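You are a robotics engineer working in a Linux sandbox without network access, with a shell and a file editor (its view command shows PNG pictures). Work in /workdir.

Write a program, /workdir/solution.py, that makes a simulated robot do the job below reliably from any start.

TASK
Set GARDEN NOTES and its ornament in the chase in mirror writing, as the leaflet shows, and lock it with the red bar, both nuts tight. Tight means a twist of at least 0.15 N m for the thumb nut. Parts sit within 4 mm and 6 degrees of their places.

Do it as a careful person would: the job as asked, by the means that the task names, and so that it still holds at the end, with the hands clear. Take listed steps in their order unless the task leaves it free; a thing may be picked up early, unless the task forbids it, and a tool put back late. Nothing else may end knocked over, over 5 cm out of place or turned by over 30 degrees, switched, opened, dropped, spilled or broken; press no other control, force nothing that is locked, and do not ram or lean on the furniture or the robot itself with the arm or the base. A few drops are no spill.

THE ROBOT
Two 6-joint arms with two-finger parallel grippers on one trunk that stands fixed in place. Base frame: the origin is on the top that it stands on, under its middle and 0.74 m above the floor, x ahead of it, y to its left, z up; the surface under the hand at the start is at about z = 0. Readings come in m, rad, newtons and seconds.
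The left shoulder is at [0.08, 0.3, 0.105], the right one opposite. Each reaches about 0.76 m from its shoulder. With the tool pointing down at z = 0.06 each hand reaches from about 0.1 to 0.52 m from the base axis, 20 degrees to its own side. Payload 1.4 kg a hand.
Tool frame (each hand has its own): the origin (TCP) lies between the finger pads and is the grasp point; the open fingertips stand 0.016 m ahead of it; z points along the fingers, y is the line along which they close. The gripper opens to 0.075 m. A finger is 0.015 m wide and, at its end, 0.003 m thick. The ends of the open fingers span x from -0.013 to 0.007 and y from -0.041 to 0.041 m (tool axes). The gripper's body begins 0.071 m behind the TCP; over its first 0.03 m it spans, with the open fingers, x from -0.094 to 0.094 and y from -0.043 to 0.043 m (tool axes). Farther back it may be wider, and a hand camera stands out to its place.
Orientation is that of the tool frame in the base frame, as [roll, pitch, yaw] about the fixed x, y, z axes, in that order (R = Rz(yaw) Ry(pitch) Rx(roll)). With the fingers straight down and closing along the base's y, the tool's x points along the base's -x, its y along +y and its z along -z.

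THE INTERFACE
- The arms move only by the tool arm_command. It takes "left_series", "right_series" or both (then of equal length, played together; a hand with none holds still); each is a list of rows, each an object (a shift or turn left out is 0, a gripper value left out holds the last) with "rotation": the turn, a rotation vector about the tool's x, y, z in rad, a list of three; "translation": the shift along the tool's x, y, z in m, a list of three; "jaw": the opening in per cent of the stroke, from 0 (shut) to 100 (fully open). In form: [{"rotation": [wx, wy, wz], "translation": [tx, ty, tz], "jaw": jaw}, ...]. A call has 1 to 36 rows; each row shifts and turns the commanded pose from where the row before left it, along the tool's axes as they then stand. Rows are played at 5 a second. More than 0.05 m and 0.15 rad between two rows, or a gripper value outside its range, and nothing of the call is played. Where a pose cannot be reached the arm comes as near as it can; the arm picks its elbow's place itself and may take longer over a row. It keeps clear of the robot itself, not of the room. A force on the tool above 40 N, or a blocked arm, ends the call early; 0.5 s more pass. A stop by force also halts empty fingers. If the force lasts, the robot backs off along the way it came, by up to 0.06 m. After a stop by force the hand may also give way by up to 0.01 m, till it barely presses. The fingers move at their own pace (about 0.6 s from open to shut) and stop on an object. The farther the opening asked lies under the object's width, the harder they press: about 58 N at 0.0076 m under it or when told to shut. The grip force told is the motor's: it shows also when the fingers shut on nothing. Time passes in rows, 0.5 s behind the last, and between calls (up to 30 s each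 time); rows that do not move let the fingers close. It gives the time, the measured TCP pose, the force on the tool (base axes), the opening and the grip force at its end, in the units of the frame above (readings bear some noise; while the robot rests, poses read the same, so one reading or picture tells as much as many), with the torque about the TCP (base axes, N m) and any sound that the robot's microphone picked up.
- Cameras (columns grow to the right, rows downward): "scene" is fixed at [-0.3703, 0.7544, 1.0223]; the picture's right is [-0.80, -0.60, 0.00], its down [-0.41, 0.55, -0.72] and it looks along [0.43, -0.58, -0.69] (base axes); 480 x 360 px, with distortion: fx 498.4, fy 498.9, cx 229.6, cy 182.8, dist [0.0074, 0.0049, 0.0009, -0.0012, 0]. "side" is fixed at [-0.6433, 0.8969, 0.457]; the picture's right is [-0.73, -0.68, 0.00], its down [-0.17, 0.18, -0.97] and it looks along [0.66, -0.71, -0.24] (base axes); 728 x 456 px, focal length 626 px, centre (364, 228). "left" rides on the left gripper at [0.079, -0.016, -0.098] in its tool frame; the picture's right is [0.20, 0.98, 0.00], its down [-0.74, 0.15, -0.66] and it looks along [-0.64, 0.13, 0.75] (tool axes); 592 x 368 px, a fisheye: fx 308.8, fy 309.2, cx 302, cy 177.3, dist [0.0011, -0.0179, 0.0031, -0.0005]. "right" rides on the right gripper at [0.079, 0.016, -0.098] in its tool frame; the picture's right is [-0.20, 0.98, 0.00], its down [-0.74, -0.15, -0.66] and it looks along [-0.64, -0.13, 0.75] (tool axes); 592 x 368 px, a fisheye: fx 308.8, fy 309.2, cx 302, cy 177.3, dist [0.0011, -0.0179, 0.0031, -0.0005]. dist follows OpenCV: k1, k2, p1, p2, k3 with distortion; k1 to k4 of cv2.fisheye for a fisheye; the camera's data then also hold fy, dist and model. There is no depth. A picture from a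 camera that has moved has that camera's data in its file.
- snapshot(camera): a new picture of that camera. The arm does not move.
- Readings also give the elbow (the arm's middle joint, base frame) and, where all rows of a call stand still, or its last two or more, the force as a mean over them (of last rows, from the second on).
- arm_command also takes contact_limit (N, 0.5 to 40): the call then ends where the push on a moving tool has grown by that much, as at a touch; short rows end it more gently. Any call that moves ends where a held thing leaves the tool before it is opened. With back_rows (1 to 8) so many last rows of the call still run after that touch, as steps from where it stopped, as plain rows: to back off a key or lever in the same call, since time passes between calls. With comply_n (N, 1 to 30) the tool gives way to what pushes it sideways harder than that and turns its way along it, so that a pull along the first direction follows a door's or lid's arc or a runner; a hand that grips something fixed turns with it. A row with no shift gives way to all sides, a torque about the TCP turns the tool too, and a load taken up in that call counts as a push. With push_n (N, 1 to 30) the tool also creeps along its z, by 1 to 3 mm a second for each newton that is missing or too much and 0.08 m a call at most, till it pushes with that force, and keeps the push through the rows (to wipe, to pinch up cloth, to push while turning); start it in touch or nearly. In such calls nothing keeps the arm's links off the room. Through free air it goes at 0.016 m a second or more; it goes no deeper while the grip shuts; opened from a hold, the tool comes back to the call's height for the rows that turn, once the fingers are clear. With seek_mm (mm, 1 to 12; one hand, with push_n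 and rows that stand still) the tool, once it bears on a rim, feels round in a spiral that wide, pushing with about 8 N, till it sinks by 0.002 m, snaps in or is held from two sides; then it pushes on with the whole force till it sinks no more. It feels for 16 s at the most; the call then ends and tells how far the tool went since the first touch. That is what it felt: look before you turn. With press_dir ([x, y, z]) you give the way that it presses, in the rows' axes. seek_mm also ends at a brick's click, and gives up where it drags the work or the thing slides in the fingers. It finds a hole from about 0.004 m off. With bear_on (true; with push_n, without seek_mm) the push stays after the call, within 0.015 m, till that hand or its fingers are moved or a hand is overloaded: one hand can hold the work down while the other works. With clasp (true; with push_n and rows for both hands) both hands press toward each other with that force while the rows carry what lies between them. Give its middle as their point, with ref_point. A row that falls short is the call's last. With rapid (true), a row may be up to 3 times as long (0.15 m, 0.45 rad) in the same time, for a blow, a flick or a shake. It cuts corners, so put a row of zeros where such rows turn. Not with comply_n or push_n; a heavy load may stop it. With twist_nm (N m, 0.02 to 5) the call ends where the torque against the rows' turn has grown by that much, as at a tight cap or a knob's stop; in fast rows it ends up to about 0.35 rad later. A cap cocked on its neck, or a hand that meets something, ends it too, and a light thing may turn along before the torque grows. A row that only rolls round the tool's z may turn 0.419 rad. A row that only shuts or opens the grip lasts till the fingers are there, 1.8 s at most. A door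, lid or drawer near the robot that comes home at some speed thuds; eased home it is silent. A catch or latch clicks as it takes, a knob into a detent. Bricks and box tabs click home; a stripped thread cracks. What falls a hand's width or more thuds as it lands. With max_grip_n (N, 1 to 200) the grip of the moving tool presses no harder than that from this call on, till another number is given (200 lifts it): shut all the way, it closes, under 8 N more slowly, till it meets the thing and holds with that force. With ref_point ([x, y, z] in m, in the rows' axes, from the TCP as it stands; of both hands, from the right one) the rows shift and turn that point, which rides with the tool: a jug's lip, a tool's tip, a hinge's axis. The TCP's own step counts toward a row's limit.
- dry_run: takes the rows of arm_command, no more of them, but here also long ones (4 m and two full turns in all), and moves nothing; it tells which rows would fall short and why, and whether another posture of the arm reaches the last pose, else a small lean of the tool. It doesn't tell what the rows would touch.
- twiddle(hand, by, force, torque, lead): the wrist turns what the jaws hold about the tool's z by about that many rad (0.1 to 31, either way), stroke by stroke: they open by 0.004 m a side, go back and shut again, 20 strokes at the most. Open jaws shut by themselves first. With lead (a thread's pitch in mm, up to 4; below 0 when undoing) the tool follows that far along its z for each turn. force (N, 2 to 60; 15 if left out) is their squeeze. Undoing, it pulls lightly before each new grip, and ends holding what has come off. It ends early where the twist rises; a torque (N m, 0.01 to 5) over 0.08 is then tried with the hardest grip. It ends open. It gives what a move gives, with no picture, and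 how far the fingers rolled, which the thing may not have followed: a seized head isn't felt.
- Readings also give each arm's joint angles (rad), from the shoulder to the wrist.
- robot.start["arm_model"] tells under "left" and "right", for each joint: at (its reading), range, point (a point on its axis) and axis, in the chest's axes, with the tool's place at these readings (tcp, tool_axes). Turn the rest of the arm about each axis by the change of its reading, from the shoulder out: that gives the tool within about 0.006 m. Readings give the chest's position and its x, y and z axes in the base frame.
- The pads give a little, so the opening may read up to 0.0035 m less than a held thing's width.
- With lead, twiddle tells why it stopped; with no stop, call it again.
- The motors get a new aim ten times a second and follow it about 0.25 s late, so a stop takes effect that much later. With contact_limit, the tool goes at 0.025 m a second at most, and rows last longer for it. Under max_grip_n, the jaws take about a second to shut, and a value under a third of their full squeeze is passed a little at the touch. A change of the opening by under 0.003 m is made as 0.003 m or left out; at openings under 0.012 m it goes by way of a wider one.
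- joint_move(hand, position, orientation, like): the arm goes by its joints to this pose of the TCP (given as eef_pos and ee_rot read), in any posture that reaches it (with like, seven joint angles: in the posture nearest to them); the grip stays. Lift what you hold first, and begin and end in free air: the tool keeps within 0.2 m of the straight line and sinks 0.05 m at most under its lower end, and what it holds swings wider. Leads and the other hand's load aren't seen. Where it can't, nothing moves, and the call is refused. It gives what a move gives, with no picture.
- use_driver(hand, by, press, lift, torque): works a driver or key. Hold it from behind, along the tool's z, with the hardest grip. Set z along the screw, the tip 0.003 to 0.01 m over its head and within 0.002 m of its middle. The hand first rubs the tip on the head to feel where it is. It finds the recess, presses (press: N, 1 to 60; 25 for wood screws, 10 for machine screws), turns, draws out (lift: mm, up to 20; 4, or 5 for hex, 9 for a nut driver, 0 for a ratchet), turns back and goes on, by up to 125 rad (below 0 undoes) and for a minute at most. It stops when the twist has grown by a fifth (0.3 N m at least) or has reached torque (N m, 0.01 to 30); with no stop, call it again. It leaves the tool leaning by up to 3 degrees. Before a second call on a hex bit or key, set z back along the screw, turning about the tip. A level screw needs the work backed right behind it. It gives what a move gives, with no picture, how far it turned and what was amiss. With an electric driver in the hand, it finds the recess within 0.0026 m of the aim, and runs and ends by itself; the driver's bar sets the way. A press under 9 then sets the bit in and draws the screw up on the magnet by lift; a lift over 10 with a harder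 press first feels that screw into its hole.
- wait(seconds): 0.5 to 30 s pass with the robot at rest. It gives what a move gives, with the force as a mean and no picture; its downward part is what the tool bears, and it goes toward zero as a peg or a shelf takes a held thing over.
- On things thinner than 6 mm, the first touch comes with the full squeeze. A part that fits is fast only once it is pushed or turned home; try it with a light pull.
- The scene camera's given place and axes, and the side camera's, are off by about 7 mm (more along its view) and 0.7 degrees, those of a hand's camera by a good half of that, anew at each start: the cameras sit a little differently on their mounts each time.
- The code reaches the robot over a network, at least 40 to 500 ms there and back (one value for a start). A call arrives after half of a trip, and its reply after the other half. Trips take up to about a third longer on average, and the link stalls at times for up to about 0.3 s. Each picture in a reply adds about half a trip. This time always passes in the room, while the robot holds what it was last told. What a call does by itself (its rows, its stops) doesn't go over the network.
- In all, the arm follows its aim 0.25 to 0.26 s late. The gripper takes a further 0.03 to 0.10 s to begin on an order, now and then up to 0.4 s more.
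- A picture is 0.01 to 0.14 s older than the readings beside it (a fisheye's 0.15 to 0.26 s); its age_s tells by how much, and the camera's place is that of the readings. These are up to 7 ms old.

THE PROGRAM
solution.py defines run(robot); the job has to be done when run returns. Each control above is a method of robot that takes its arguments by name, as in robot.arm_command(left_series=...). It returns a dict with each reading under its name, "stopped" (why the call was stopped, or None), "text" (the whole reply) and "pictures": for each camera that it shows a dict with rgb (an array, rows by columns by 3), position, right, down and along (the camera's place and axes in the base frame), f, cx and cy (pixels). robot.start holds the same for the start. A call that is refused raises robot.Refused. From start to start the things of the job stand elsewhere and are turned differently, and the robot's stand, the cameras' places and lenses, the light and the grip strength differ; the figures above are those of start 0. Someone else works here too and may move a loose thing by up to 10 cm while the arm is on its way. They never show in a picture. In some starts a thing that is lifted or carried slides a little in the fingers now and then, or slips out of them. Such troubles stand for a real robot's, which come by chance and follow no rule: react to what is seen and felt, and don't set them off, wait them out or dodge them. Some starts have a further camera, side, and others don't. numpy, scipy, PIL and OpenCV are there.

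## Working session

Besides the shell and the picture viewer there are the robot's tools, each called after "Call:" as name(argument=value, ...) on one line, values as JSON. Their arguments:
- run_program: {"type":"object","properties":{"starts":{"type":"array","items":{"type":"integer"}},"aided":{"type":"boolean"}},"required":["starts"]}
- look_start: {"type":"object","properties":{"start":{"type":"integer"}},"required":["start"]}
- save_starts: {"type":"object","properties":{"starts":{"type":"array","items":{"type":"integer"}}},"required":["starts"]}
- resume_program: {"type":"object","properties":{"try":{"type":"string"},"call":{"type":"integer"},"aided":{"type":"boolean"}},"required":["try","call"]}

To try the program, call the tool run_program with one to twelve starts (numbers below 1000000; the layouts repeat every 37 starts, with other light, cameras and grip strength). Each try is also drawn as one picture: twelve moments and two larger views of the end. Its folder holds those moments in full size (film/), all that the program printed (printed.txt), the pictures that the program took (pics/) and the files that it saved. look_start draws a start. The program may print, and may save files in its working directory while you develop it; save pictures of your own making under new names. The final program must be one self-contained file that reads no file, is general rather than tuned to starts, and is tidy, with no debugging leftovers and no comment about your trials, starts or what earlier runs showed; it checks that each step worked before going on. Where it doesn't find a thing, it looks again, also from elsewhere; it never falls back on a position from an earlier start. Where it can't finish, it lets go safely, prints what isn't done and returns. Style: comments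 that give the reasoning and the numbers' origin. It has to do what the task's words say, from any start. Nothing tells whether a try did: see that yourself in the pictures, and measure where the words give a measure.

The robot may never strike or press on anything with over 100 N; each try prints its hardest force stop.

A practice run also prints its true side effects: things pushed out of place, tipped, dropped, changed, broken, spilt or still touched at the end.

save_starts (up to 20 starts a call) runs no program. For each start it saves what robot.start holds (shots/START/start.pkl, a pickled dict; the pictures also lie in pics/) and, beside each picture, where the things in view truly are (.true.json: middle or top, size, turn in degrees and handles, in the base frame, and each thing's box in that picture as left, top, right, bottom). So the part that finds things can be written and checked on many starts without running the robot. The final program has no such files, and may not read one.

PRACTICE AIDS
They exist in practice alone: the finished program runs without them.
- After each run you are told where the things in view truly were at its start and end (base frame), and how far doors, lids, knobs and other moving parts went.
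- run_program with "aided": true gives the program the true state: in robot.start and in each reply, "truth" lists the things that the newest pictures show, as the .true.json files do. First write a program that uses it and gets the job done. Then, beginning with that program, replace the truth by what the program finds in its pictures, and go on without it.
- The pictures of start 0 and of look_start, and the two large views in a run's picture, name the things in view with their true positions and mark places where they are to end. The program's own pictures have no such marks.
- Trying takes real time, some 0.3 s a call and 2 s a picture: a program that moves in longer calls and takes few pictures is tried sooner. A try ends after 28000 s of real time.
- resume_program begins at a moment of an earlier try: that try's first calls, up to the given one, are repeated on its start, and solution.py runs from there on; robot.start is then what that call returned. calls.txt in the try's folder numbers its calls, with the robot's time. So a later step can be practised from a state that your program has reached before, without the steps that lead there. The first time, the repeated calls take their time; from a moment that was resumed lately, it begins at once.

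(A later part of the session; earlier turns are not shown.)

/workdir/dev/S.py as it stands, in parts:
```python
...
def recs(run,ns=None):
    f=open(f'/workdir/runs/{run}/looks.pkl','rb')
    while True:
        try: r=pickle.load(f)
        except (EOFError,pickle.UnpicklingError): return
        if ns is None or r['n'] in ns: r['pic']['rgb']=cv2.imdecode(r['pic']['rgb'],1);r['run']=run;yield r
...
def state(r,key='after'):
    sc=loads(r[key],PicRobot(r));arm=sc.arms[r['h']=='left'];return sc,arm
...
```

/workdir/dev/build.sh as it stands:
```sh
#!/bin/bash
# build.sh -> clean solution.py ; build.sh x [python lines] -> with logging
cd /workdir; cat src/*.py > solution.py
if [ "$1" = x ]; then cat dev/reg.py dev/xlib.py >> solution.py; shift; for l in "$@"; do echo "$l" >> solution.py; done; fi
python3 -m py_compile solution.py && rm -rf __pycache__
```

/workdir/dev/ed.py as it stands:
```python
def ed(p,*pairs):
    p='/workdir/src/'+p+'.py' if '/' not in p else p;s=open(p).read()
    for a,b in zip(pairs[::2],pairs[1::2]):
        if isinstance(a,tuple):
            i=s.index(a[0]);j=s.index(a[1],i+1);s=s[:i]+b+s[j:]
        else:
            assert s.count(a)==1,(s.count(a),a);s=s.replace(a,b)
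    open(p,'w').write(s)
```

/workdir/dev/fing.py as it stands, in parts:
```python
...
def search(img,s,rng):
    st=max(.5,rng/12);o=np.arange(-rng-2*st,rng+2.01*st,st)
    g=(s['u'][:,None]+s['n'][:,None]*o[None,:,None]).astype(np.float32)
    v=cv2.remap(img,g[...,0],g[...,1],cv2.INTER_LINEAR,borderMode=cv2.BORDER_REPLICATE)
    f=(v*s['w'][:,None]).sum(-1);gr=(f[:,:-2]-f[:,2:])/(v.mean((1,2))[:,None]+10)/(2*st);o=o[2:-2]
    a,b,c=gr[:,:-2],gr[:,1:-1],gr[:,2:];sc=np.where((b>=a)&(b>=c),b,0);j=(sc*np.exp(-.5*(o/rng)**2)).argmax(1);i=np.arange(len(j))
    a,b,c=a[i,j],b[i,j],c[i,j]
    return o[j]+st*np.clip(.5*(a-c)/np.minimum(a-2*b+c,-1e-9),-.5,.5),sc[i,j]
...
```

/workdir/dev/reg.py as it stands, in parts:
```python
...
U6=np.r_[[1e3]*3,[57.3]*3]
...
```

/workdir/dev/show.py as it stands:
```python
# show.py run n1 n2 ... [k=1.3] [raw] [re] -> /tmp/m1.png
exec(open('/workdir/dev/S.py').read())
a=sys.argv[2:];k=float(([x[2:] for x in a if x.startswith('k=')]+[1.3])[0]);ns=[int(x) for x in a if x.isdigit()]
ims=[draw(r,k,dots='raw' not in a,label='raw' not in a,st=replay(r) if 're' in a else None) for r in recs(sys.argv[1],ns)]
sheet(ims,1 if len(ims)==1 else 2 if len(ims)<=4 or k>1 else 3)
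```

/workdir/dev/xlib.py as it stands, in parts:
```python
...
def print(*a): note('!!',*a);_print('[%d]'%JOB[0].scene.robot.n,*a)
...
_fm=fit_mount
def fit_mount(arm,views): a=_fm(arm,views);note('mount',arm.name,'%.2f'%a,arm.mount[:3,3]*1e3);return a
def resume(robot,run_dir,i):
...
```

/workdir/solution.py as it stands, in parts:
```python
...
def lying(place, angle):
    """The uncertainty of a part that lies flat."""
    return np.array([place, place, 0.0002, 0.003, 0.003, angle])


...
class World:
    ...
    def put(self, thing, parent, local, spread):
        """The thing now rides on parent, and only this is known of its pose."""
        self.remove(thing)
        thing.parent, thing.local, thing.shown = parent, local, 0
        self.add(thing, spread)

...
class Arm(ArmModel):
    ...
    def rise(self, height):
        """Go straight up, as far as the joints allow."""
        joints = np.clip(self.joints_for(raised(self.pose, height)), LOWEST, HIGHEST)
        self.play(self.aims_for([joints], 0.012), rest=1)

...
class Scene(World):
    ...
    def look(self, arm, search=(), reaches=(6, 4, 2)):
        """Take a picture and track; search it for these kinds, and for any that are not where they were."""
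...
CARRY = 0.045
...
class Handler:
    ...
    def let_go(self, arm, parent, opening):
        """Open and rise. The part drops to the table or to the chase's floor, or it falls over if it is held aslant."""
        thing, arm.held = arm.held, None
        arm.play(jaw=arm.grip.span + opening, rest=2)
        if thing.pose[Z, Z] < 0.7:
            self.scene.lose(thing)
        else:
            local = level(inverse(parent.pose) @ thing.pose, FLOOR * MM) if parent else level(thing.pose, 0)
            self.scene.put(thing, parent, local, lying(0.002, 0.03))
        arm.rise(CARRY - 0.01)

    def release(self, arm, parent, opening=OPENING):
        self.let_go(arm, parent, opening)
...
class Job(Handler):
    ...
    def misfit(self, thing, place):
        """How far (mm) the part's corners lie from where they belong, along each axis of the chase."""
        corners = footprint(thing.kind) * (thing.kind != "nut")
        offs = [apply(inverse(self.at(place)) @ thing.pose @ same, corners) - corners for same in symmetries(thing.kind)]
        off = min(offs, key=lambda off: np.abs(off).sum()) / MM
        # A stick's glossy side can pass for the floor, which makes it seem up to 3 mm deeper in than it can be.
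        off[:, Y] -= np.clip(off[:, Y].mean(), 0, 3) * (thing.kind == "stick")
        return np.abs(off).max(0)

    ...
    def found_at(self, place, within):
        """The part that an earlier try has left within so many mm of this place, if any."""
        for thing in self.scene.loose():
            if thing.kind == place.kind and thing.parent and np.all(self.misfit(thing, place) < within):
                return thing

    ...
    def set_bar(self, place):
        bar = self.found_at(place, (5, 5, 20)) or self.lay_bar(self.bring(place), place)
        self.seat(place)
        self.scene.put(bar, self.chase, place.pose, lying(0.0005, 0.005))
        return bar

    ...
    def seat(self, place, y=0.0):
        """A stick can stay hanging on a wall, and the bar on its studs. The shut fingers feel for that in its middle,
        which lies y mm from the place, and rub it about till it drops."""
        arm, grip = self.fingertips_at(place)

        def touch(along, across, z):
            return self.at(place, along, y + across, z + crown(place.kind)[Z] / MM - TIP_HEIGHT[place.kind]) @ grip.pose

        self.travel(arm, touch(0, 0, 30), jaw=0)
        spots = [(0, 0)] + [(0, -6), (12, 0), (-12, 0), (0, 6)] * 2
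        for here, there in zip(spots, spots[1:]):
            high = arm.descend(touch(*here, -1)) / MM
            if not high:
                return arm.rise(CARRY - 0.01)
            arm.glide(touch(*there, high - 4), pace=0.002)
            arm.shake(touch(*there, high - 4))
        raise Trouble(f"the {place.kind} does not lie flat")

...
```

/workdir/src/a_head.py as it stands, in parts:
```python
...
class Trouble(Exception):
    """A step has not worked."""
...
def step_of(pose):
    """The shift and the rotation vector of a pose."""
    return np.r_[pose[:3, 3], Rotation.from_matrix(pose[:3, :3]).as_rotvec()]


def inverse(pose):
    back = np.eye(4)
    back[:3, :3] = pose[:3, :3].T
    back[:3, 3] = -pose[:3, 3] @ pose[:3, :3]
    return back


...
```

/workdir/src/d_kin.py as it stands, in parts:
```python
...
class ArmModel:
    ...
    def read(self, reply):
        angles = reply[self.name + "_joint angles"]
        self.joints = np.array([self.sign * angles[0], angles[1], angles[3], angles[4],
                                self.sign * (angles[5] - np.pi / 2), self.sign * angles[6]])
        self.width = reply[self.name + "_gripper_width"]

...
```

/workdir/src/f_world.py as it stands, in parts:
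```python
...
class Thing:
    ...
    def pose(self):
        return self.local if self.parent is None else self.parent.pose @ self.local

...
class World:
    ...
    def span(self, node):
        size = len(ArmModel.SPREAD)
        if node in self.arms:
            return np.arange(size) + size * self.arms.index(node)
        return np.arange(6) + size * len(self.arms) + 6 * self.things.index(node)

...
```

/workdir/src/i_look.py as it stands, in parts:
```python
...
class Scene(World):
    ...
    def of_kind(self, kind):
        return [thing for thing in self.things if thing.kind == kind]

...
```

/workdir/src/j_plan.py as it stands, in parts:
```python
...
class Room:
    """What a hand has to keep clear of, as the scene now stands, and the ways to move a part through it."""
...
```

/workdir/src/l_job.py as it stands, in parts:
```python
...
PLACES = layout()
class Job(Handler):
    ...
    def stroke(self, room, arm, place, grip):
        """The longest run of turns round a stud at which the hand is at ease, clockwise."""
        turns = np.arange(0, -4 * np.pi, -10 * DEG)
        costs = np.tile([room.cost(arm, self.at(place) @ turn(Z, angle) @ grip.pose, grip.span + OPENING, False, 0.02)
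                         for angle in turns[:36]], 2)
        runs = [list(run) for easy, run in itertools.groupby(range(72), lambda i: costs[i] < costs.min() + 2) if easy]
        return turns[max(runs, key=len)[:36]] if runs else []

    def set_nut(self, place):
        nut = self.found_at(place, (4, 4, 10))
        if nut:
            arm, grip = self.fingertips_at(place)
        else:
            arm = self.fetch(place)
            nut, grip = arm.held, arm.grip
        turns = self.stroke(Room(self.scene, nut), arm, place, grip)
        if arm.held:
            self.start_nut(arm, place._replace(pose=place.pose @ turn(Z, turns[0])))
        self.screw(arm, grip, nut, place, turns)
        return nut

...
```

```bash
cd /workdir; grep -A22 -E "^511 time" runs/033_start241/texts.txt | cut -c1-600 | grep -v -E "joint|elbow|chest|right_" ; python dev/show.py 033_start238 507 527 k=1.4; cat > /tmp/t.py <<'E'
exec(open('/workdir/dev/S.py').read())
for run,ns in (('033_start238',[507,512,517,522,527]),('033_start239',range(485,500))):
  for r in recs(run,ns):
    for key in('before','after'):
        sc,a=state(r,key);ch=sc.of_kind('chase')[0];b=sc.of_kind('bar')[0]
        print(r['n'],key,step_of(inverse(ch.pose@PLACES[15].pose)@b.pose)*U6,b.shown,'%.2f'%b.support,np.sqrt(np.diag(sc.covariance)[sc.span(b)])*U6)
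E
python /tmp/t.py
```

```text
511 time: 1358.8
left_eef_pos: [0.303, -0.0818, 0.0429]
left_ee_rot: [3.094, 0.166, 1.815]
left_contact_force: [-0.3, -0.3, 0.1]
left_moment: [0.0, -0.04, 0.01]
left_gripper_width: 0.0212
left_grasp_force: 56.2
stopped in row 6 (left hand): the torque grew by the amount asked; the commanded pose is now the measured one
535 time: 1433.6
left_eef_pos: [0.1661, 0.3006, 0.1632]
507 before [0. 0. 0. 0. 0. 0.] 0 0.92 [3.  3.  0.2 0.2 0.2 1.7]
507 after [ 0.5 -2.1 -0.   0.   0.   1.3] 73 0.68 [0.4 0.4 0.2 0.2 0.2 0.3]
512 before [0. 0. 0. 0. 0. 0.] 0 0.68 [3.  3.  0.2 0.2 0.2 1.7]
512 after [ 0.5 -2.7 -0.   0.   0.   1.5] 75 0.66 [0.4 0.4 0.2 0.2 0.2 0.3]
517 before [0. 0. 0. 0. 0. 0.] 0 0.66 [3.  3.  0.2 0.2 0.2 1.7]
517 after [ 0.7 -3.6 -0.   0.   0.   0.3] 81 0.72 [0.4 0.4 0.2 0.2 0.2 0.3]
522 before [0. 0. 0. 0. 0. 0.] 0 0.72 [3.  3.  0.2 0.2 0.2 1.7]
522 after [ 0.3 -3.1 -0.   0.   0.   0.9] 78 0.61 [0.4 0.4 0.2 0.2 0.2 0.4]
527 before [0. 0. 0. 0. 0. 0.] 0 0.61 [3.  3.  0.2 0.2 0.2 1.7]
527 after [ 0.3 -1.3 -0.   0.  -0.   0.3] 68 0.79 [0.4 0.4 0.2 0.2 0.2 0.3]
489 before [0. 0. 0. 0. 0. 0.] 0 0.88 [3.  3.  0.2 0.2 0.2 1.7]
489 after [-0.1 -1.9 -0.   0.  -0.   1.6] 73 0.74 [0.4 0.4 0.2 0.2 0.2 0.3]
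494 before [0. 0. 0. 0. 0. 0.] 0 0.74 [3.  3.  0.2 0.2 0.2 1.7]
494 after [-0.5 -0.1 -0.   0.  -0.1  0.1] 69 0.94 [0.4 0.3 0.2 0.2 0.2 0.3]
499 before [-0.5 -0.1 -0.   0.  -0.1  0.1] 69 0.94 [0.4 0.3 0.2 0.2 0.2 0.3]
499 after [-0.1  0.3  0.1  0.  -0.  -0.1] 20 0.52 [0.3 0.3 0.2 0.2 0.2 0.3]
```

View /tmp/m1.png

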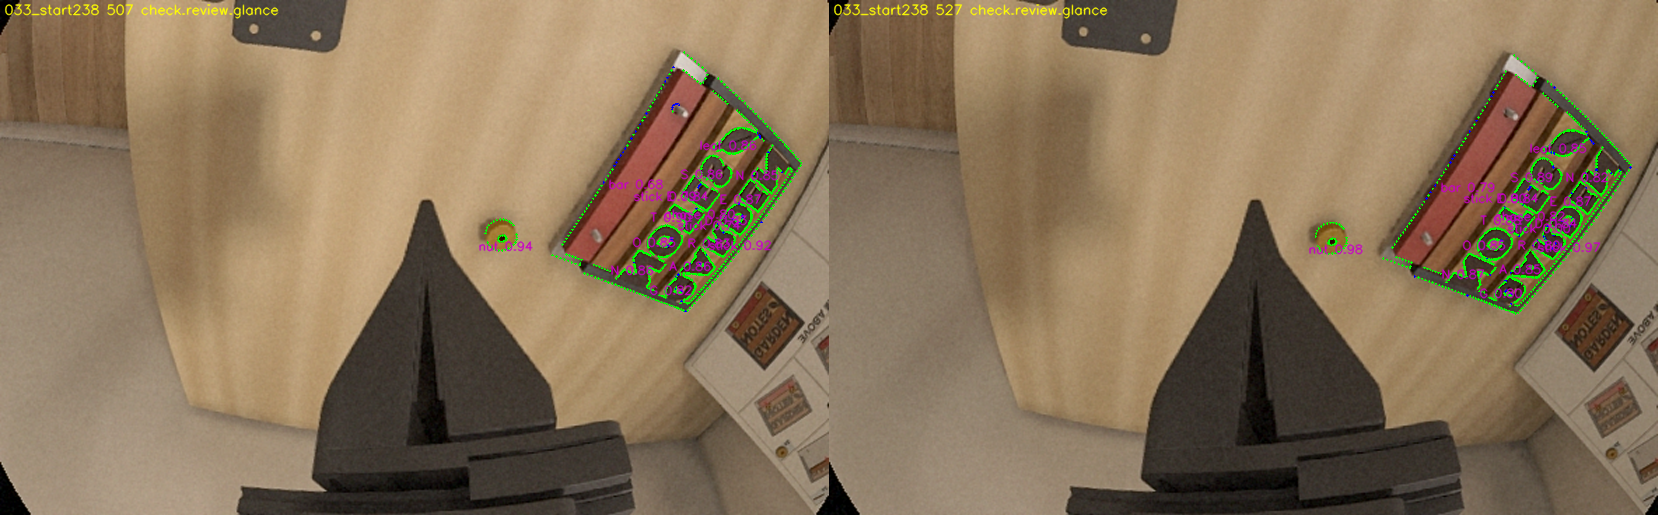

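```bash
cd /workdir; grep -h -E "DONE 1[67]" runs/033_start*/log.txt | awk '{printf "%s ", $0; if (NR%2==0) print ""}' | sed -E 's/DONE 1. nut//g' | cut -c1-130; echo; awk '($1>=318 && $1<=340) || /^(!!|TAKE|=====)/' runs/033_start236/log.txt | awk '/^318 /{f=1} f' | head -34 | cut -c1-190; echo; awk '/^436 /{f=1} f' runs/033_start237/log.txt | head -26 | cut -c1-190; diff <(sed -n '/def set_bar/,/def stroke/p' keep/src030/l_job.py) <(sed -n '/def set_bar/,/def stroke/p' src/l_job.py) | grep '^<' | head -30
```

```text
 [ 0.2  0.3  0.2 -0.   0.   0. ] 40/0.87  [ 0.2 -0.1 -0.   0.   0.   0. ] 40/0.87 
 [ 0.4 -0.6  0.9  0.   0.   0. ] 32/0.84  [ 0.3 -0.2 -0.1  0.   0.   0. ] 30/0.82 
 [-0.1 -0.3 -0.2  0.   0.   0. ] 30/0.83  [ 0.3 -0.2 -0.1  0.  -0.  -0. ] 40/0.82 
 [-0.  -0.7  0.  -0.   0.   0. ] 40/0.91  [-0.  -0.7 -0.4  0.   0.   0. ] 40/0.84 
 [ 0.5 -0.6 -0.2 -0.   0.   0. ] 33/0.86  [-0.1 -0.3 -0.2  0.  -0.  -0. ] 40/0.95 
 [-0.2 -0.3 -0.   0.  -0.   0. ] 30/0.80  [ 0.5 -1.   0.5 -0.  -0.   0. ] 29/0.84 
 [-0.1 -0.2 -0.   0.  -0.   0. ] 30/0.76  [ 0.3 -0.2 -0.1  0.  -0.   0. ] 40/0.93 
 [ 0.2 -0.1  0.3  0.  -0.   0. ] 33/0.83  [ 0.1 -0.6  0.6  0.  -0.   0. ] 33/0.82 
 [ 0.3 -0.5  0.7 -0.  -0.   0. ] 32/0.81  [ 0.2 -0.3 -0.3  0.   0.   0. ] 30/0.73 
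 [-0.2 -0.6 -0.2 -0.  -0.   0. ] 40/0.83  [-0.1 -1.  -0.4  0.  -0.   0. ] 40/0.85 
 [ 0.  -0.7  0.2  0.   0.   0. ] 33/0.92  [ 0.6 -0.2 -0.4  0.  -0.   0. ] 38/0.78 
 [ 0.  -0.4 -0.3  0.   0.   0. ] 30/0.80  [ 0.1 -0.3 -0.4  0.  -0.   0. ] 40/0.93 

318 709 l release.let_go.rise  T[-1.3  0.5 61.1] lag [  1   2 -17  18   0  -1] F [ 0 -1 -1] M0.01 w46.0 
319 LOOK l work.set_block.release 19 chase:111/0.93   
===== 12 O call 319 t 709 real 1186 moves 984 pics 103 n 58 cpu 69
TAKE O right 3 -16 L cost 9.9 [ 529.5 -382.6] spot[ 420. -120.]
320 716 l take.travel.park   lag [12 -8  8  8 -4 -4] F [1 0 1] M-0.02 w46.0 
321 717 r travel.aims_for.reset_aim joint_move  lag [0 0 0 0 0 0] F [0 0 0] M0.03 w46.0 
322 721 r take.take.travel   lag [-2 10 -7  1 10 -6] F [-5  0  1] M0.10 w40.9 
323 723 r take.take.shake   lag [-1  8 -6  0  6  0] F [0 0 4] M0.10 w40.7 
324 LOOK r take.take.confirm 19    
325 726 r take.take.shake   lag [ 1  1  5  1  5 -3] F [-3  0 -1] M-0.04 w40.9 
326 LOOK r take.take.confirm 19    
327 728 r take.settle.shake   lag [ 1 -2  6 -4  5  1] F [3 0 0] M-0.01 w40.9 
328 730 r take.lower.descend   lag [  0  10  68 -68  11   2] F [-3  0 -1] M0.04 w40.9 STOP stopped in row 4 (right hand): the force on the tool changed by as much as was asked; the commanded
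329 730 r lower.descend.reset_aim joint_move  lag [-2 -2  3 -4  0  0] F [-2  1  0] M-0.02 w40.9 
330 732 r take.lower.descend   lag [ -2   9  14 -23  13   1] F [-1  0  0] M-0.01 w40.9 STOP stopped in row 5 (right hand): the force on the tool changed by as much as was asked; the commande
331 733 r lower.descend.reset_aim joint_move  lag [ 0  0 -2 -2  0  0] F [ 0 -1  0] M-0.02 w40.9 
!! O: something is in the way, 4 mm too high
332 735 r work.free_hand.rise   lag [  0   0 -12  14   1  -1] F [-1  1 -1] M-0.04 w40.9 
===== 12 O call 332 t 735 real 1222 moves 1015 pics 106 n 60 cpu 72
TAKE O right 1 -32  cost 10.5 [ 528.9 -382.7] spot[ 420. -120.]
333 741 r take.take.travel   lag [ -5   7  -1 -12 -14  -8] F [-3  0 -1] M-0.04 w40.9 
334 744 r take.take.shake   lag [-3  0  5 -3 -7 -1] F [-2  1 -1] M0.03 w40.9 
335 LOOK r take.take.confirm 19    
336 747 r take.settle.shake   lag [ 2  0 -9  4 -4  0] F [3 0 0] M-0.01 w40.9 
337 749 r take.settle.shake   lag [-2  0 -4  2 -6  0] F [0 0 0] M0.00 w40.9 
338 751 r take.lower.descend   lag [ -1   4   6 -18 -10   1] F [-1  0  1] M-0.03 w40.9 
339 754 r take.settle.shake   lag [ -4   1 -15   3  -7  -1] F [3 0 0] M-0.01 w40.9 
340 756 r take.settle.shake   lag [-4  7 -4  4 -7 -1] F [-2  0 -1] M0.01 w40.9 
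TAKE O right 2 0  cost 0.2 [ 419.3 -119.2] 
===== 13 N call 368 t 808 real 1341 moves 1121 pics 115 n 65 cpu 75
TAKE N right 2 0  cost 0.0 [ 339.7 -359.1] 
===== 14 stick call 390 t 852 real 1421 moves 1193 pics 120 n 68 cpu 78
TAKE stick left 0 0  cost 3.2 [147.3 171.7] 
===== 15 bar call 422 t 915 real 1523 moves 1281 pics 129 n 74 cpu 82

436 1046 r review.glance.travel   lag [-2 -8  7 -4 -9 12] F [ 3 -1  1] M0.02 w0.0 
437 LOOK r check.review.glance 19 chase:76/0.92 stick:13/0.48   wall-543
DONE 15 bar [-0.4 -0.3 -0.   0.  -0.  -0.4] 69/0.97
===== 16 nut call 437 t 1046 real 1697 moves 1452 pics 142 n 75 cpu 79
TAKE nut right 0 0  cost 3.0 [ 201.1 -287.4] 
438 1054 r take.take.travel   lag [ -2  -3   5  -9  -6 -15] F [1 1 1] M-0.04 w34.0 
439 1057 r take.take.shake   lag [-2 -4  4 -3 -4 -5] F [-1 -1  0] M-0.03 w34.0 
440 LOOK r take.take.confirm 19    
441 1060 r take.lower.descend   lag [ -8  -2   4 -10  -6 -17] F [0 1 1] M-0.05 w34.0 
442 1062 r take.settle.shake   lag [-3  4  0 -1 -3 -6] F [1 1 0] M-0.04 w34.0 
443 1064 r fetch.take.take   lag [-3  2  0 -1 -3 -8] F [0 0 1] M0.02 w21.6 
444 1066 r take.take.rise   lag [-2  1 -5  5  1 -1] F [ 0  0 -1] M0.00 w0.0 STOP stopped in row 5 (right hand): the held thing left the tool; the commanded pose is now the measured one
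445 1067 r take.rise.reset_aim joint_move  lag [0 0 0 0 0 0] F [ 0 -1 -1] M0.01 w0.0 
!! nut: the nut has slipped
446 1068 r work.free_hand   lag [0 0 0 0 0 0] F [0 0 0] M0.00 w8.0 
447 1069 r work.free_hand.rise   lag [ 4 -3 -5  7  1  0] F [ 0  0 -1] M0.01 w8.0 
===== 16 nut call 447 t 1069 real 1721 moves 1472 pics 144 n 76 cpu 81
448 1075 r survey.glance.travel   lag [ -1   2  -2  -6  11 -14] F [-1  0 -2] M-0.03 w0.0 
449 LOOK r work.survey.glance 19 chase:85/0.94 nut+:40/0.92   wall-539
450 1080 r survey.glance.travel   lag [-1 -3 -3 -2  8  0] F [1 1 1] M0.00 w0.0 
451 LOOK r work.survey.glance 19 chase:105/0.96 bar:120/0.56   wall-541
TAKE nut right 0 0  cost 3.0 [ 201.6 -284.5] 
452 1087 r take.take.travel   lag [ -7  -2   2  -6 -10   8] F [1 1 1] M0.02 w34.0 
453 1090 r take.take.shake   lag [-6 -1  1 -1 -3 -1] F [-1 -1  0] M0.02 w34.0 
454 LOOK r take.take.confirm 19    
455 1093 r take.lower.descend   lag [ -3   2   2 -10  -4  10] F [ 0 -1  0] M0.01 w34.0 
<         self.seat_bar(place)
<     def seat_bar(self, place):
<         """The bar can stay hanging on the studs. The shut fingers feel for that, and rub it about till it drops."""
<         def touch(x, y, z):
<             return self.at(place, x, y, z + BAR_TOP - TIP_HEIGHT["bar"]) @ grip.pose
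<         spots = [(0, 0)] + [(0, 6), (0, -6), (12, 0), (-12, 0)] * 2
<         raise Trouble("the bar hangs on its studs")
```

```bash
cd /workdir; cat src/a_head.py src/d_kin.py src/e_view.py; head -c 900 src/b_glyphs.py
```

```text
"""Set GARDEN NOTES and its leaf in the chase in mirror writing and lock it with the red bar.

The hands lie centimetres and degrees from where they are read, while a row of type has 2 mm of play.
So every hand picture is matched against models of the parts, and one filter learns from it both where
the parts are and how each arm errs. The last millimetre is left to the walls and the neighbours.

Lengths are in m and angles in rad, except in tables marked mm. A pose is a 4 x 4 matrix.
"""
import functools
import itertools
from collections import Counter, namedtuple

import cv2
import numpy as np
from scipy.spatial.transform import Rotation

MM = 1e-3
DEG = np.pi / 180
X, Y, Z = range(3)


class Trouble(Exception):
    """A step has not worked."""


# ---------------------------------------------------------------- poses

def shift(x=0.0, y=0.0, z=0.0):
    pose = np.eye(4)
    pose[:3, 3] = x, y, z
    return pose


def turn(axis, angle):
    pose = np.eye(4)
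    i, j = (axis + 1) % 3, (axis + 2) % 3
    pose[i, i] = pose[j, j] = np.cos(angle)
    pose[j, i] = np.sin(angle)
    pose[i, j] = -pose[j, i]
    return pose


def pose_of(step):
    """The pose for a shift and a rotation vector."""
    pose = shift(*step[:3])
    pose[:3, :3] = cv2.Rodrigues(np.array(step[3:], float))[0]
    return pose


def step_of(pose):
    """The shift and the rotation vector of a pose."""
    return np.r_[pose[:3, 3], Rotation.from_matrix(pose[:3, :3]).as_rotvec()]


def inverse(pose):
    back = np.eye(4)
    back[:3, :3] = pose[:3, :3].T
    back[:3, 3] = -pose[:3, 3] @ pose[:3, :3]
    return back


def apply(pose, points):
    return points @ pose[:3, :3].T + pose[:3, 3]


def yaw_of(pose):
    return np.arctan2(pose[1, 0], pose[0, 0])


def level(pose, height):
    """The pose of a part that is let go there and comes to lie flat."""
    return shift(*pose[:2, 3], height) @ turn(Z, yaw_of(pose))


def wrap(angle, period=2 * np.pi):
    return (angle + period / 2) % period - period / 2


def length(vectors):
    return np.linalg.norm(vectors, axis=-1)


# ---------------------------------------------------------------- the arms (from robot.start["arm_model"])

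AXES = Z, Y, Y, Y, X, Z
LINKS = [shift(0.02, 0, 0), shift(0, 0, 0.264), shift(-0.06, 0, 0.245), shift(0, 0, 0.074), shift(),
         shift(0.044, 0, 0.1663)]
# The elbow is kept from stretching out (0.24), where it would hardly move the hand any more.
LOWEST = np.array([-2.58, -1.535, 0.5, -1.535, -1.535, -2.059])
HIGHEST = np.array([2.58, 2.059, 3.054, 1.535, 1.535, 2.059])
DOWN = turn(Y, np.pi)

# A finger as cross-sections (mm, fitted to its outline in the hand pictures): z, x from and to, y from and to,
# with y counted from the pad.
FINGER = np.array([[16, 0.2, 5.3, 0.3, 0.3], [15.6, -4.5, 6.7, 0.2, 2.7], [1.8, -16.7, 6.7, 0.1, 5.1],
                   [-12, -29.3, 6.8, 0.9, 7.5], [-21.7, -38, 7, 1.5, 11.4], [-43.7, -57.6, 7, 2.8, 20.6],
                   [-54, -56.6, 7, 2.4, 24.8]]) * MM
TIP = 0.016
STROKE = 0.075


def chain(joints):
    """The frames of the six joints and of the tool, from the arm's foot."""
    frames = [np.eye(4)]
    for axis, angle, link in zip(AXES, joints, LINKS):
        frames.append(frames[-1] @ turn(axis, angle) @ link)
    return frames


def solve_joints(tool):
    """The joint angles for a tool pose from the arm's foot, elbow up, limits aside."""
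    wrist = tool[:3, 3] - tool[:3, :3] @ LINKS[5][:3, 3]
    heading = np.arctan2(wrist[Y], wrist[X])
    m = turn(Z, -heading) @ tool
    pitch = np.arctan2(m[0, 2], m[2, 2]) % (2 * np.pi)
    out = np.hypot(wrist[X], wrist[Y]) - LINKS[0][X, 3] - LINKS[3][Z, 3] * np.sin(pitch)
    up = wrist[Z] - LINKS[3][Z, 3] * np.cos(pitch)
    upper, fore, crook = LINKS[1][Z, 3], length(LINKS[2][:3, 3]), np.arctan2(-LINKS[2][X, 3], LINKS[2][Z, 3])
    cosine = max(-1, min(1, (out ** 2 + up ** 2 - upper ** 2 - fore ** 2) / (2 * upper * fore)))
    bend = np.arccos(cosine)
    shoulder = np.arctan2(out, up) - np.arctan2(fore * np.sin(bend), upper + fore * cosine)
    return np.array([heading, shoulder, bend + crook, pitch - shoulder - bend - crook,
                     -np.arcsin(np.clip(m[1, 2], -1, 1)), np.arctan2(m[1, 0], m[1, 1])])


def leeway(joints):
    """How far each joint is from its nearer limit."""
    return np.minimum(joints - LOWEST, HIGHEST - joints)


def weight_torques(frames):
    """The torques of the links' weights; rough masses will do, as each joint's give is learnt."""
    points = np.array([frame[:3, 3] for frame in frames])
    middles, masses = (points[1:-1] + points[2:]) / 2, np.array([1.5, 1.0, 0.5, 0.4, 0.75])
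    torques = np.zeros(6)
    for j in range(1, 6):
        lever = masses[j - 1:] @ (middles[j - 1:] - points[j])
        torques[j] = 9.81 * (lever[X] * frames[j][Y, AXES[j]] - lever[Y] * frames[j][X, AXES[j]])
    return torques


def finger_corners(width):
    """Both fingers' cross-sections in the tool frame: finger, section, corner, xyz."""
    z, x0, x1, y0, y1 = FINGER.T
    return np.array([np.stack([np.c_[x, side * (width / 2 + y), z] for x, y in ((x0, y0), (x1, y0), (x1, y1), (x0, y1))], 1)
                     for side in (-1, 1)])


class ArmModel:
    """Where an arm's hand truly is, for what its motors read."""

    # The errors and how large each may be. The task gives 2 to 6 degrees and some millimetres in all. The slack is
    # what the rest can't explain, and holds only near the posture where it was seen. Blur shifts edges (pixels).
    OFFSET, GIVE, FOOT, TOOL, SLACK, BLUR = slice(0, 6), slice(6, 12), slice(12, 18), slice(18, 24), slice(24, 30), 30
    SPREAD = np.r_[[0.02] * 3, [0.04] * 3, [0.005] * 3, [0.02] * 3, [0.01] * 5, 0.001,
                   [0.002] * 3, [0.007] * 3, [0.001] * 3, [0.005] * 3, 0.2]

    def __init__(self, name):
        self.name, self.sign = name, 1 if name == "right" else -1
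        self.foot = shift(0.06, -0.3 * self.sign, 0.105)
        self.errors = np.zeros(len(self.SPREAD))
        # The camera's nominal place and axes, as the task gives them; the fingers' outline corrects them.
        along = np.array([-0.643, -0.133 * self.sign, 0.754])
        right = np.array([-0.203 * self.sign, 0.979, 0])
        self.mount = shift(0.0787, 0.0162 * self.sign, -0.0981)
        self.mount[:3, :3] = Rotation.from_matrix(np.c_[right, np.cross(along, right), along]).as_matrix()
        self.joints, self.width, self.seen_at = np.zeros(6), STROKE, np.zeros(6)

    def read(self, reply):
        angles = reply[self.name + "_joint angles"]
        self.joints = np.array([self.sign * angles[0], angles[1], angles[3], angles[4],
                                self.sign * (angles[5] - np.pi / 2), self.sign * angles[6]])
        self.width = reply[self.name + "_gripper_width"]

    def nudge(self, step):
        self.errors = self.errors + step

    def frames_at(self, joints, errors):
        true = joints + errors[self.OFFSET] + errors[self.GIVE] * weight_torques(chain(joints))
        return self.foot @ pose_of(errors[self.FOOT]) @ np.array(chain(true))

    def tool_at(self, joints, errors=None):
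        e = self.errors if errors is None else errors
        return self.frames_at(joints, e)[-1] @ pose_of(e[self.TOOL] + e[self.SLACK])

    def joints_for(self, tool):
        """What the motors must read for a true tool pose."""
        e = self.errors
        true = solve_joints(inverse(self.foot @ pose_of(e[self.FOOT])) @ tool @ inverse(pose_of(e[self.TOOL] + e[self.SLACK])))
        joints = true - e[self.OFFSET]
        return joints - e[self.GIVE] * weight_torques(chain(joints))

    @property
    def pose(self):
        return self.tool_at(self.joints)

    def sensitivity(self):
        """How the tool moves, in its own frame, with each error."""
        back = inverse(self.pose)
        return np.array([step_of(back @ self.tool_at(self.joints, self.errors + 1e-5 * e)) * 1e5
                         for e in np.eye(len(self.errors))]).T

    def own_gap(self, joints, points):
        """How far points of the hand keep from where the robot, going by its motors, won't let them go: round the
        foot's plate, the column and the upper arm. The sizes are fitted to the answers of dry_run, within 8 mm."""
        frames = self.foot @ np.array(chain(joints))
        (foot, shoulder, elbow), points = frames[:3, :3, 3], apply(frames[-1], points)
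        plate = length(np.maximum(np.abs(points - foot * [1, 1, 0]) - [0.008, 0.076, 0.044], 0)) - 0.033
        column = length(points[:, None] - np.linspace(foot * [1, 1, 0.2], shoulder, 5)) - 0.042
        return min(plate.min(), column.min(), length(points[:, None] - np.linspace(shoulder, elbow, 14)).min() - 0.03)

    def balls(self, joints):
        """The arm as balls (x, y, z, radius): 6 each for foot, upper arm and forearm, 2 for the wrist, then the hand."""
        frames = self.frames_at(joints, self.errors)
        foot, shoulder, elbow, crook, wrist = frames[:5, :3, 3]
        links = np.linspace([foot * [1, 1, 0.2], shoulder, elbow], [shoulder, elbow, crook], 6, axis=1).reshape(-1, 3)
        hand = np.array([(-44, 0, -115, 45), (-60, 0, -85, 45), (0, 0, -85, 45), (50, 0, -95, 40),
                         (85, 16 * self.sign, -110, 30), (-25, 30, -50, 35), (-25, -30, -50, 35), (-5, 0, -15, 30)]) * MM
        return np.c_[np.vstack([links, wrist, wrist - 0.06 * frames[4, :3, X], apply(frames[-1], hand[:, :3])]),
                     np.r_[[0.05] * 12, np.linspace(0.062, 0.038, 6), 0.036, 0.039, hand[:, 3]]]


# ---------------------------------------------------------------- pictures

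# Blur lets the brighter side of an edge grow, by about this many pixels into the dark faces of the type.
INK_BLUR = 0.35
# The table's colour under plain light. Pictures are divided by it, and then by each camera's own cast.
PALE_WOOD = np.array([1.21, 1, 0.72])


class View:
    """One picture of a hand's camera."""

    def __init__(self, picture):
        self.focal, self.centre = np.array([picture["f"], picture["fy"]]), np.array([picture["cx"], picture["cy"]])
        self.distortion = np.r_[np.array(picture["dist"])[::-1], 1]
        self.rgb = (picture["rgb"] / PALE_WOOD).astype(np.float32)
        self.hidden = np.zeros(self.rgb.shape[:2], np.uint8)
        self.camera, self.ink_blur, self.blurred = np.eye(4), INK_BLUR, {}

    def project(self, points):
        """Pixels of points in the camera's frame, by the fisheye model."""
        off_axis = np.hypot(points[..., X], points[..., Y]) + 1e-12
        angle = np.arctan2(off_axis, points[..., Z])
        bent = angle * np.polyval(self.distortion, np.minimum(angle, 1.4) ** 2)
        return self.centre + self.focal * points[..., :2] * (bent / off_axis)[..., None]

    def rays(self, pixels):
        flat = (pixels - self.centre) / self.focal
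        angle = bent = length(flat) + 1e-12
        for _ in range(4):
            angle = bent / np.polyval(self.distortion, angle ** 2)
        return np.concatenate([flat * (np.sin(angle) / bent)[..., None], np.cos(angle)[..., None]], -1)

    def slopes(self, points, normals):
        """Pixels that the points move along the normals for each metre along the camera's axes."""
        here = self.project(points)
        return np.stack([((self.project(points + 1e-6 * e) - here) * normals).sum(1) for e in np.eye(3)], 1) * 1e6

    def edge_pixels(self, points, tangents):
        """Pixels and outward normals of outline points in the camera's frame."""
        pixels = self.project(points)
        along = self.project(points + 1e-5 * tangents) - pixels
        return pixels, along[:, ::-1] * [-1, 1] / (length(along)[:, None] + 1e-12)

    @staticmethod
    def pick(image, pixels, outside=0):
        pixels = np.float32(pixels)
        values = cv2.remap(image, pixels.reshape(len(pixels), -1, 2), None, cv2.INTER_LINEAR, borderValue=[outside] * 3)
        return values.reshape(pixels.shape[:-1] + image.shape[2:])

    def finger_mask(self, mount, width, scale=1):
        mask = np.zeros(np.array(self.hidden.shape) * scale, np.uint8)
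        for sections in finger_corners(width):
            for near, far in zip(sections, sections[1:]):
                rings = np.linspace(near, far, 3)
                rings = np.concatenate([rings, (rings + np.roll(rings, 1, 1)) / 2], 1)
                pixels = (self.project(apply(inverse(mount), rings)) + 0.5) * scale - 0.5
                for half in (pixels[:2], pixels[1:]):
                    cv2.fillConvexPoly(mask, cv2.convexHull(np.int32(half.reshape(-1, 2) * 8)), 1, shift=3)
        return mask

    def hide_robot(self, arm, arms=()):
        """Mark the fingers, the gripper's body (the lowest rows), the arms and the lens's dark corners."""
        hidden = self.finger_mask(arm.mount, arm.width)
        rows, columns = np.indices(hidden.shape)
        hidden[(rows > 300) | (np.hypot(columns - self.centre[0], rows - self.centre[1]) > 295)] = 1
        for other in arms:
            balls = other.balls(other.joints)[:12 if other is arm else None]
            for point, radius in zip(apply(inverse(arm.pose @ arm.mount), balls[:, :3]), balls[:, 3]):
                if point[Z] > 0:
                    size = self.focal[0] * np.arcsin(min(radius / length(point), 1))
                    cv2.circle(hidden, tuple(int(v) for v in self.project(point)), int(size), 1, -1)
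        self.hidden = cv2.dilate(hidden, np.ones((7, 7), np.uint8))

    def shows(self, points, camera):
        """The pixels of a grid of points, and which of them show well from this camera pose.

        Beyond 55 degrees from the vertical parts hide too much of themselves, and beyond 0.42 m they are too small."""
        pixels, rays = self.project(apply(inverse(camera), points)), points - camera[:3, 3]
        near = length(rays) < np.minimum(0.42, -rays[..., Z] / np.cos(55 * DEG))
        return pixels, near & (self.pick(self.hidden, pixels, 1) == 0)

    def cast_over(self, points):
        """The commonest hue of these points on the table, if enough of them show."""
        pixels, good = self.shows(points, self.camera)
        colours = self.pick(cv2.blur(self.rgb, (3, 3)), pixels)[good] + 1
        hues, hue = colours / colours[:, 1:2], np.ones(3)
        for window in (0.14, 0.07, 0.04):
            near = np.abs(hues - hue).max(1) < window
            if near.sum() < 150:
                return []
            hue = np.median(hues[near], 0)
        return [hue]

    def paint_over(self, y):
        """Give the wall beyond this y the table's hue, so that parts stand out from both alike."""
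        eye, rows, columns = self.camera[:3, 3], *np.indices(self.hidden.shape)[:, 2::4, 2::4]
        rays = self.rays(np.stack([columns, rows], -1)) @ self.camera[:3, :3].T
        beyond = np.uint8(rays[..., Y] * eye[Z] < np.minimum(0, rays[..., Z]) * (eye[Y] - y))
        r, g, b = cv2.split(self.rgb)
        grey = (cv2.resize(beyond, self.hidden.shape[::-1]) > 0) & (b > r)
        self.rgb[grey] = g[grey, None]

    def find_edges(self, pixels, normals, contrasts, reach):
        """Along each normal, within reach pixels: the offset of the best drop in contrast, and its steepness."""
        blur = max(0.6, reach / 8)
        if blur not in self.blurred:
            self.blurred[blur] = cv2.GaussianBlur(self.rgb, (0, 0), blur)
        step = max(0.5, reach / 12)
        offsets = np.arange(-reach - 2 * step, reach + 2.01 * step, step)
        colours = self.pick(self.blurred[blur], pixels[:, None] + normals[:, None] * offsets[:, None])
        profile = (colours * contrasts[:, None]).sum(-1) / (colours.mean((1, 2))[:, None] + 10)
        drop = (profile[:, :-2] - profile[:, 2:]) / (2 * step) * max(1, blur)
        before, peak, after, offsets = drop[:, :-2], drop[:, 1:-1], drop[:, 2:], offsets[2:-2]
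        steep = np.where((peak >= before) & (peak >= after), peak, 0)
        best = np.arange(len(pixels)), (steep * np.exp(-0.5 * (offsets / reach) ** 2)).argmax(1)
        fine = 0.5 * (before - after)[best] / np.minimum((before - 2 * peak + after)[best], -1e-9)
        return offsets[best[1]] + step * np.clip(fine, -0.5, 0.5), steep[best]


def edge_weights(offsets, steepness, reach):
    """Faint edges count less (a clear one drops by 0.12 a pixel), and so do those far from the model."""
    return np.clip(steepness / 0.12, 0, 1) / np.hypot(1, offsets / max(reach / 3, 0.7)) / max(1, reach / 2)


def fit_mount(arm, views):
    """Correct the camera's place on the hand from the outline of the open fingers."""
    corners = finger_corners(STROKE)[:, :-1]
    starts = np.vstack([corners[:, :-1].reshape(-1, 3), corners[:, 0].reshape(-1, 3)])
    ends = np.vstack([corners[:, 1:].reshape(-1, 3), np.roll(corners[:, 0], 1, 1).reshape(-1, 3)])
    counts = np.ceil(length(ends - starts) / 0.0015).astype(int)
    points = np.vstack([a + np.outer(np.arange(n) + 0.5, b - a) / n for a, b, n in zip(starts, ends, counts) if n])
    tangents = np.repeat(ends - starts, counts, 0)
    spread, total, agree = np.r_[[0.0035] * 3, [0.005] * 3], np.zeros(6), 0
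    for reach in (24, 24, 16, 12, 8, 5, 3, 2, 2):
        seen = apply(inverse(arm.mount), points)
        pixels, normals = views[0].edge_pixels(seen, tangents @ arm.mount[:3, :3])
        mask = views[0].finger_mask(arm.mount, STROKE, 4)
        covered = {d: View.pick(mask, (pixels + d * normals + 0.5) * 4 - 0.5) > 0 for d in (-3, -1, 1, 3)}
        k = (covered[1] != covered[-1]) & ~(covered[3] & covered[-3]) & (pixels[:, 1] < 300)
        seen, pixels, normals = seen[k], pixels[k], normals[k] * np.where(covered[1][k], -1, 1)[:, None]
        slopes = views[0].slopes(seen, normals)
        rows = np.tile(-np.c_[slopes, np.cross(seen, slopes)], (len(views), 1))
        darker = np.tile([-1.2, -0.3, 0.5], (len(seen), 1))
        offsets, steepness = np.hstack([view.find_edges(pixels, normals, darker, reach) for view in views])
        weights = edge_weights(offsets, steepness, reach)
        rows *= weights[:, None]
        step = np.linalg.solve(rows.T @ rows + np.diag(spread ** -2), rows.T @ (offsets * weights) - total / spread ** 2)
        arm.mount, total = arm.mount @ pose_of(step), total + step
        agree = np.mean((np.abs(offsets) < 0.7) & (steepness > 0.05))
    return agree


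# ---------------------------------------------------------------- the parts (mm, measured in hand pictures)

# Outlines of the raised faces as seen from above, x right and y to the head: anticlockwise, holes after a bar.
GLYPHS = {
    "E": "8.5,15.4 -8.3,15.6 -8.3,8.1 1.8,8.1 2,3.7 -6.8,3.7 -6.9,-3.3 1.6,-3.4 2.1,-8.1 -8.4,-8.1 "
         "-8.4,-15.5 8.6,-15.6",
    "T": "9.9,15.8 -9.9,15.8 -10,7.8 -3.4,7.8 -3.3,-14.8 3.2,-15.2 3.3,7.7 10,7.7",
    "N": "14.6,15.7 6,15.2 -5.9,0.4 -5.8,15.6 -14.4,15.7 -14.4,-15.5 -6.1,-15.1 5.9,-0.6 5.7,-15.3 "
         "14.5,-15.4",
    "A": "4.8,15.1 -4.7,15.5 -13.7,-15.2 -5.5,-15 -3.8,-11.2 3.7,-11 5.5,-14.8 13.6,-15.7 | 0.3,6.2 3,-3.8 "
         "-3.2,-3.7",
    "O": "13.3,0 12.9,4.8 11.3,8.4 9.6,11.3 7,13.4 3.9,14.7 0,15.3 -4,14.8 -7.2,13.6 -9.6,11.5 -11.5,8.5 "
         "-12.5,4.7 -13.2,0 -12.6,-4.8 -11.6,-8.5 -9.6,-11.5 -7.1,-13.6 -4,-14.7 0,-15.
```

```bash
cd /workdir; grep -h "^mount" runs/03[13]_start*/log.txt | awk '{print $3}' | sort -n | tr '\n' ' '; echo; cat > /tmp/e.py <<'E'
exec(open('/workdir/dev/ed.py').read())
ed('l_job','''        # A stick's glossy side can pass for the floor, which makes it seem up to 3 mm deeper in than it can be.
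        off[:, Y] -= np.clip(off[:, Y].mean(), 0, 3) * (thing.kind == "stick")
''','''        # A stick's glossy side can pass for the floor, and the floor mirrors the bar. So the one may seem up to 3 mm
        # deeper in than its row lets it go, and the other farther out than its studs do.
        off[:, Y] -= np.clip(off[:, Y].mean(), -3 * (thing.kind == "bar"), 3 * (thing.kind == "stick"))
''','''        self.seat(place)
        self.scene.put(bar, self.chase, place.pose, lying(0.0005, 0.005))
''','''        arm = self.seat(place)
        self.scene.put(bar, self.chase, place.pose, lying(0.0005, 0.005))
        self.scene.look(arm)
''','''        which lies y mm from the place, and rub it about till it drops."""''','''        which lies y mm from the place, and rub it about till it drops. Returns the arm that did so."""''',
'''                return arm.rise(CARRY - 0.01)
''','''                arm.rise(CARRY - 0.01)
                return arm
''','''"""The part that an earlier try has left within so many mm of this place, if any."""''','''"""The part that already lies within so many mm of this place, if any, as when a step is begun anew."""''')
ed('e_view','''    spread, total, agree = np.r_[[0.0035] * 3, [0.005] * 3], np.zeros(6), 0''','''    spread, total = np.r_[[0.0035] * 3, [0.005] * 3], np.zeros(6)''',
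'''        agree = np.mean((np.abs(offsets) < 0.7) & (steepness > 0.05))
    return agree
''','')
E
python /tmp/e.py; sed -i "s/def fit_mount(arm,views): a=_fm(arm,views);note('mount',arm.name,'%.2f'%a,arm.mount\[:3,3\]\*1e3);return a/def fit_mount(arm,views): _fm(arm,views);note('mount',arm.name,arm.mount[:3,3]*1e3)/" dev/xlib.py; grep -n "def fit_mount" dev/xlib.py; dev/build.sh; cat > dev/unused.py <<'E'
import ast,collections,re
s=open('/workdir/solution.py').read();t=ast.parse(s)
loads=collections.Counter()
for n in ast.walk(t):
    if isinstance(n,ast.Name) and isinstance(n.ctx,ast.Load): loads[n.id]+=1
    if isinstance(n,ast.Attribute) and isinstance(n.ctx,ast.Load): loads[n.attr]+=1
for n in ast.walk(t):
    if isinstance(n,(ast.FunctionDef,ast.ClassDef)) and not loads[n.name] and not n.name.startswith('__'): print('def',n.name)
    if isinstance(n,ast.Name) and isinstance(n.ctx,ast.Store) and not loads[n.id] and n.id!='_': print('name',n.id,n.lineno)
    if isinstance(n,ast.Attribute) and isinstance(n.ctx,ast.Store) and not loads[n.attr]: print('attr',n.attr,n.lineno)
    if isinstance(n,ast.FunctionDef):
        used={m.id for m in ast.walk(n) if isinstance(m,ast.Name) and isinstance(m.ctx,ast.Load)}
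        for a in n.args.args:
            if a.arg not in used and a.arg!='self': print('arg',n.name,a.arg)
        for m in ast.walk(n):
            if isinstance(m,ast.Name) and isinstance(m.ctx,ast.Store) and m.id not in used and m.id!='_': print('local',n.name,m.id)
print('longest',max(map(len,s.split('\n'))),sum(len(l)>125 for l in s.split('\n')),'lines',s.count('\n'))
print([l.strip()[:90] for l in s.split('\n') if re.search(r'#.*\b(start|trial|try|run)s?\b|""".*\b(start|trial|try|run)s?\b',l)])
E
python dev/unused.py
```

```text
0.87 0.90 0.92 0.92 0.92 0.93 0.93 0.93 0.93 0.93 0.93 0.94 0.94 0.94 0.94 0.94 0.95 0.95 0.95 0.95 0.95 0.95 0.95 0.95 0.95 0.96 0.96 0.96 0.96 0.96 0.96 0.96 0.97 0.97 0.97 0.98 
72:def fit_mount(arm,views): _fm(arm,views);note('mount',arm.name,arm.mount[:3,3]*1e3)
arg woodiness g
arg redness b
arg hollowness r
arg hollowness b
longest 127 4 lines 2222
['"""How far each ray runs till it meets the prism."""', '# ---------------------------------------------------------------- the arms (from robot.st', '"""Poses from start to end in steps of at most pace, and of 3.5 rad for each metre of it; ', '"""The least y of the parts, and of the room that the right arm has at its start."""', "# The ways to try round an arm's foot, each with its points: drawn in or out, bowed off th", '# The fingers may start just over something, or on either side of it.', '"""The longest run of turns round a stud at which the hand is at ease, clockwise."""', '# Fast strokes stop up to 0.35 rad (0.16 N m) late; the slow try after it proves the twist', '"""Take the steps in their order, and try again after a trouble, up to ten times for each ']
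```

```bash
cd /workdir; cat > /tmp/e.py <<'E'
exec(open('/workdir/dev/ed.py').read())
ed('l_job','''        turns = self.stroke(Room(self.scene, nut), arm, place, grip)
        if arm.held:''','''        turns = self.stroke(Room(self.scene, nut), arm, place, grip)
        if len(turns) < 3:
            raise Trouble(f"the {arm.name} hand has no room to turn the nut")
        if arm.held:''')
E
python /tmp/e.py; awk 'length>125{print FILENAME": "FNR": "$0}' src/*.py; python dev/fake.py 21 2>&1 | tail -2 | cut -c1-200; dev/build.sh x 'CAP=5400'; rm -rf keep/src034; cp -r src keep/src034
```

```text
src/d_kin.py: 107:         true = solve_joints(inverse(self.foot @ pose_of(e[self.FOOT])) @ tool @ inverse(pose_of(e[self.TOOL] + e[self.SLACK])))
src/i_look.py: 93:             self.absorb(arm, view, sight_tumbled(view, boxes, [thing for thing in self.things if thing.confirmed]), (6, 4, 2))
src/k_hand.py: 85:             interest = scene.interest[:, ::2, ::2] * (0.1 + np.exp(-(apart / 0.2) ** 2)) * (grid[..., Y] > scene.wall() - 0.1)
src/l_job.py: 173:         end = min((1, -1), key=lambda end: room.cost(arm, self.holding(arm, place, 0, y, 10, end * 5 * DEG), arm.width, False))
The forme is set and locked.
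21 t1202 looks85 cpu28 lim-0.00 wall12 low43@stick:l0/-8=3 | survey14 (230) (230) regrasps 2
```

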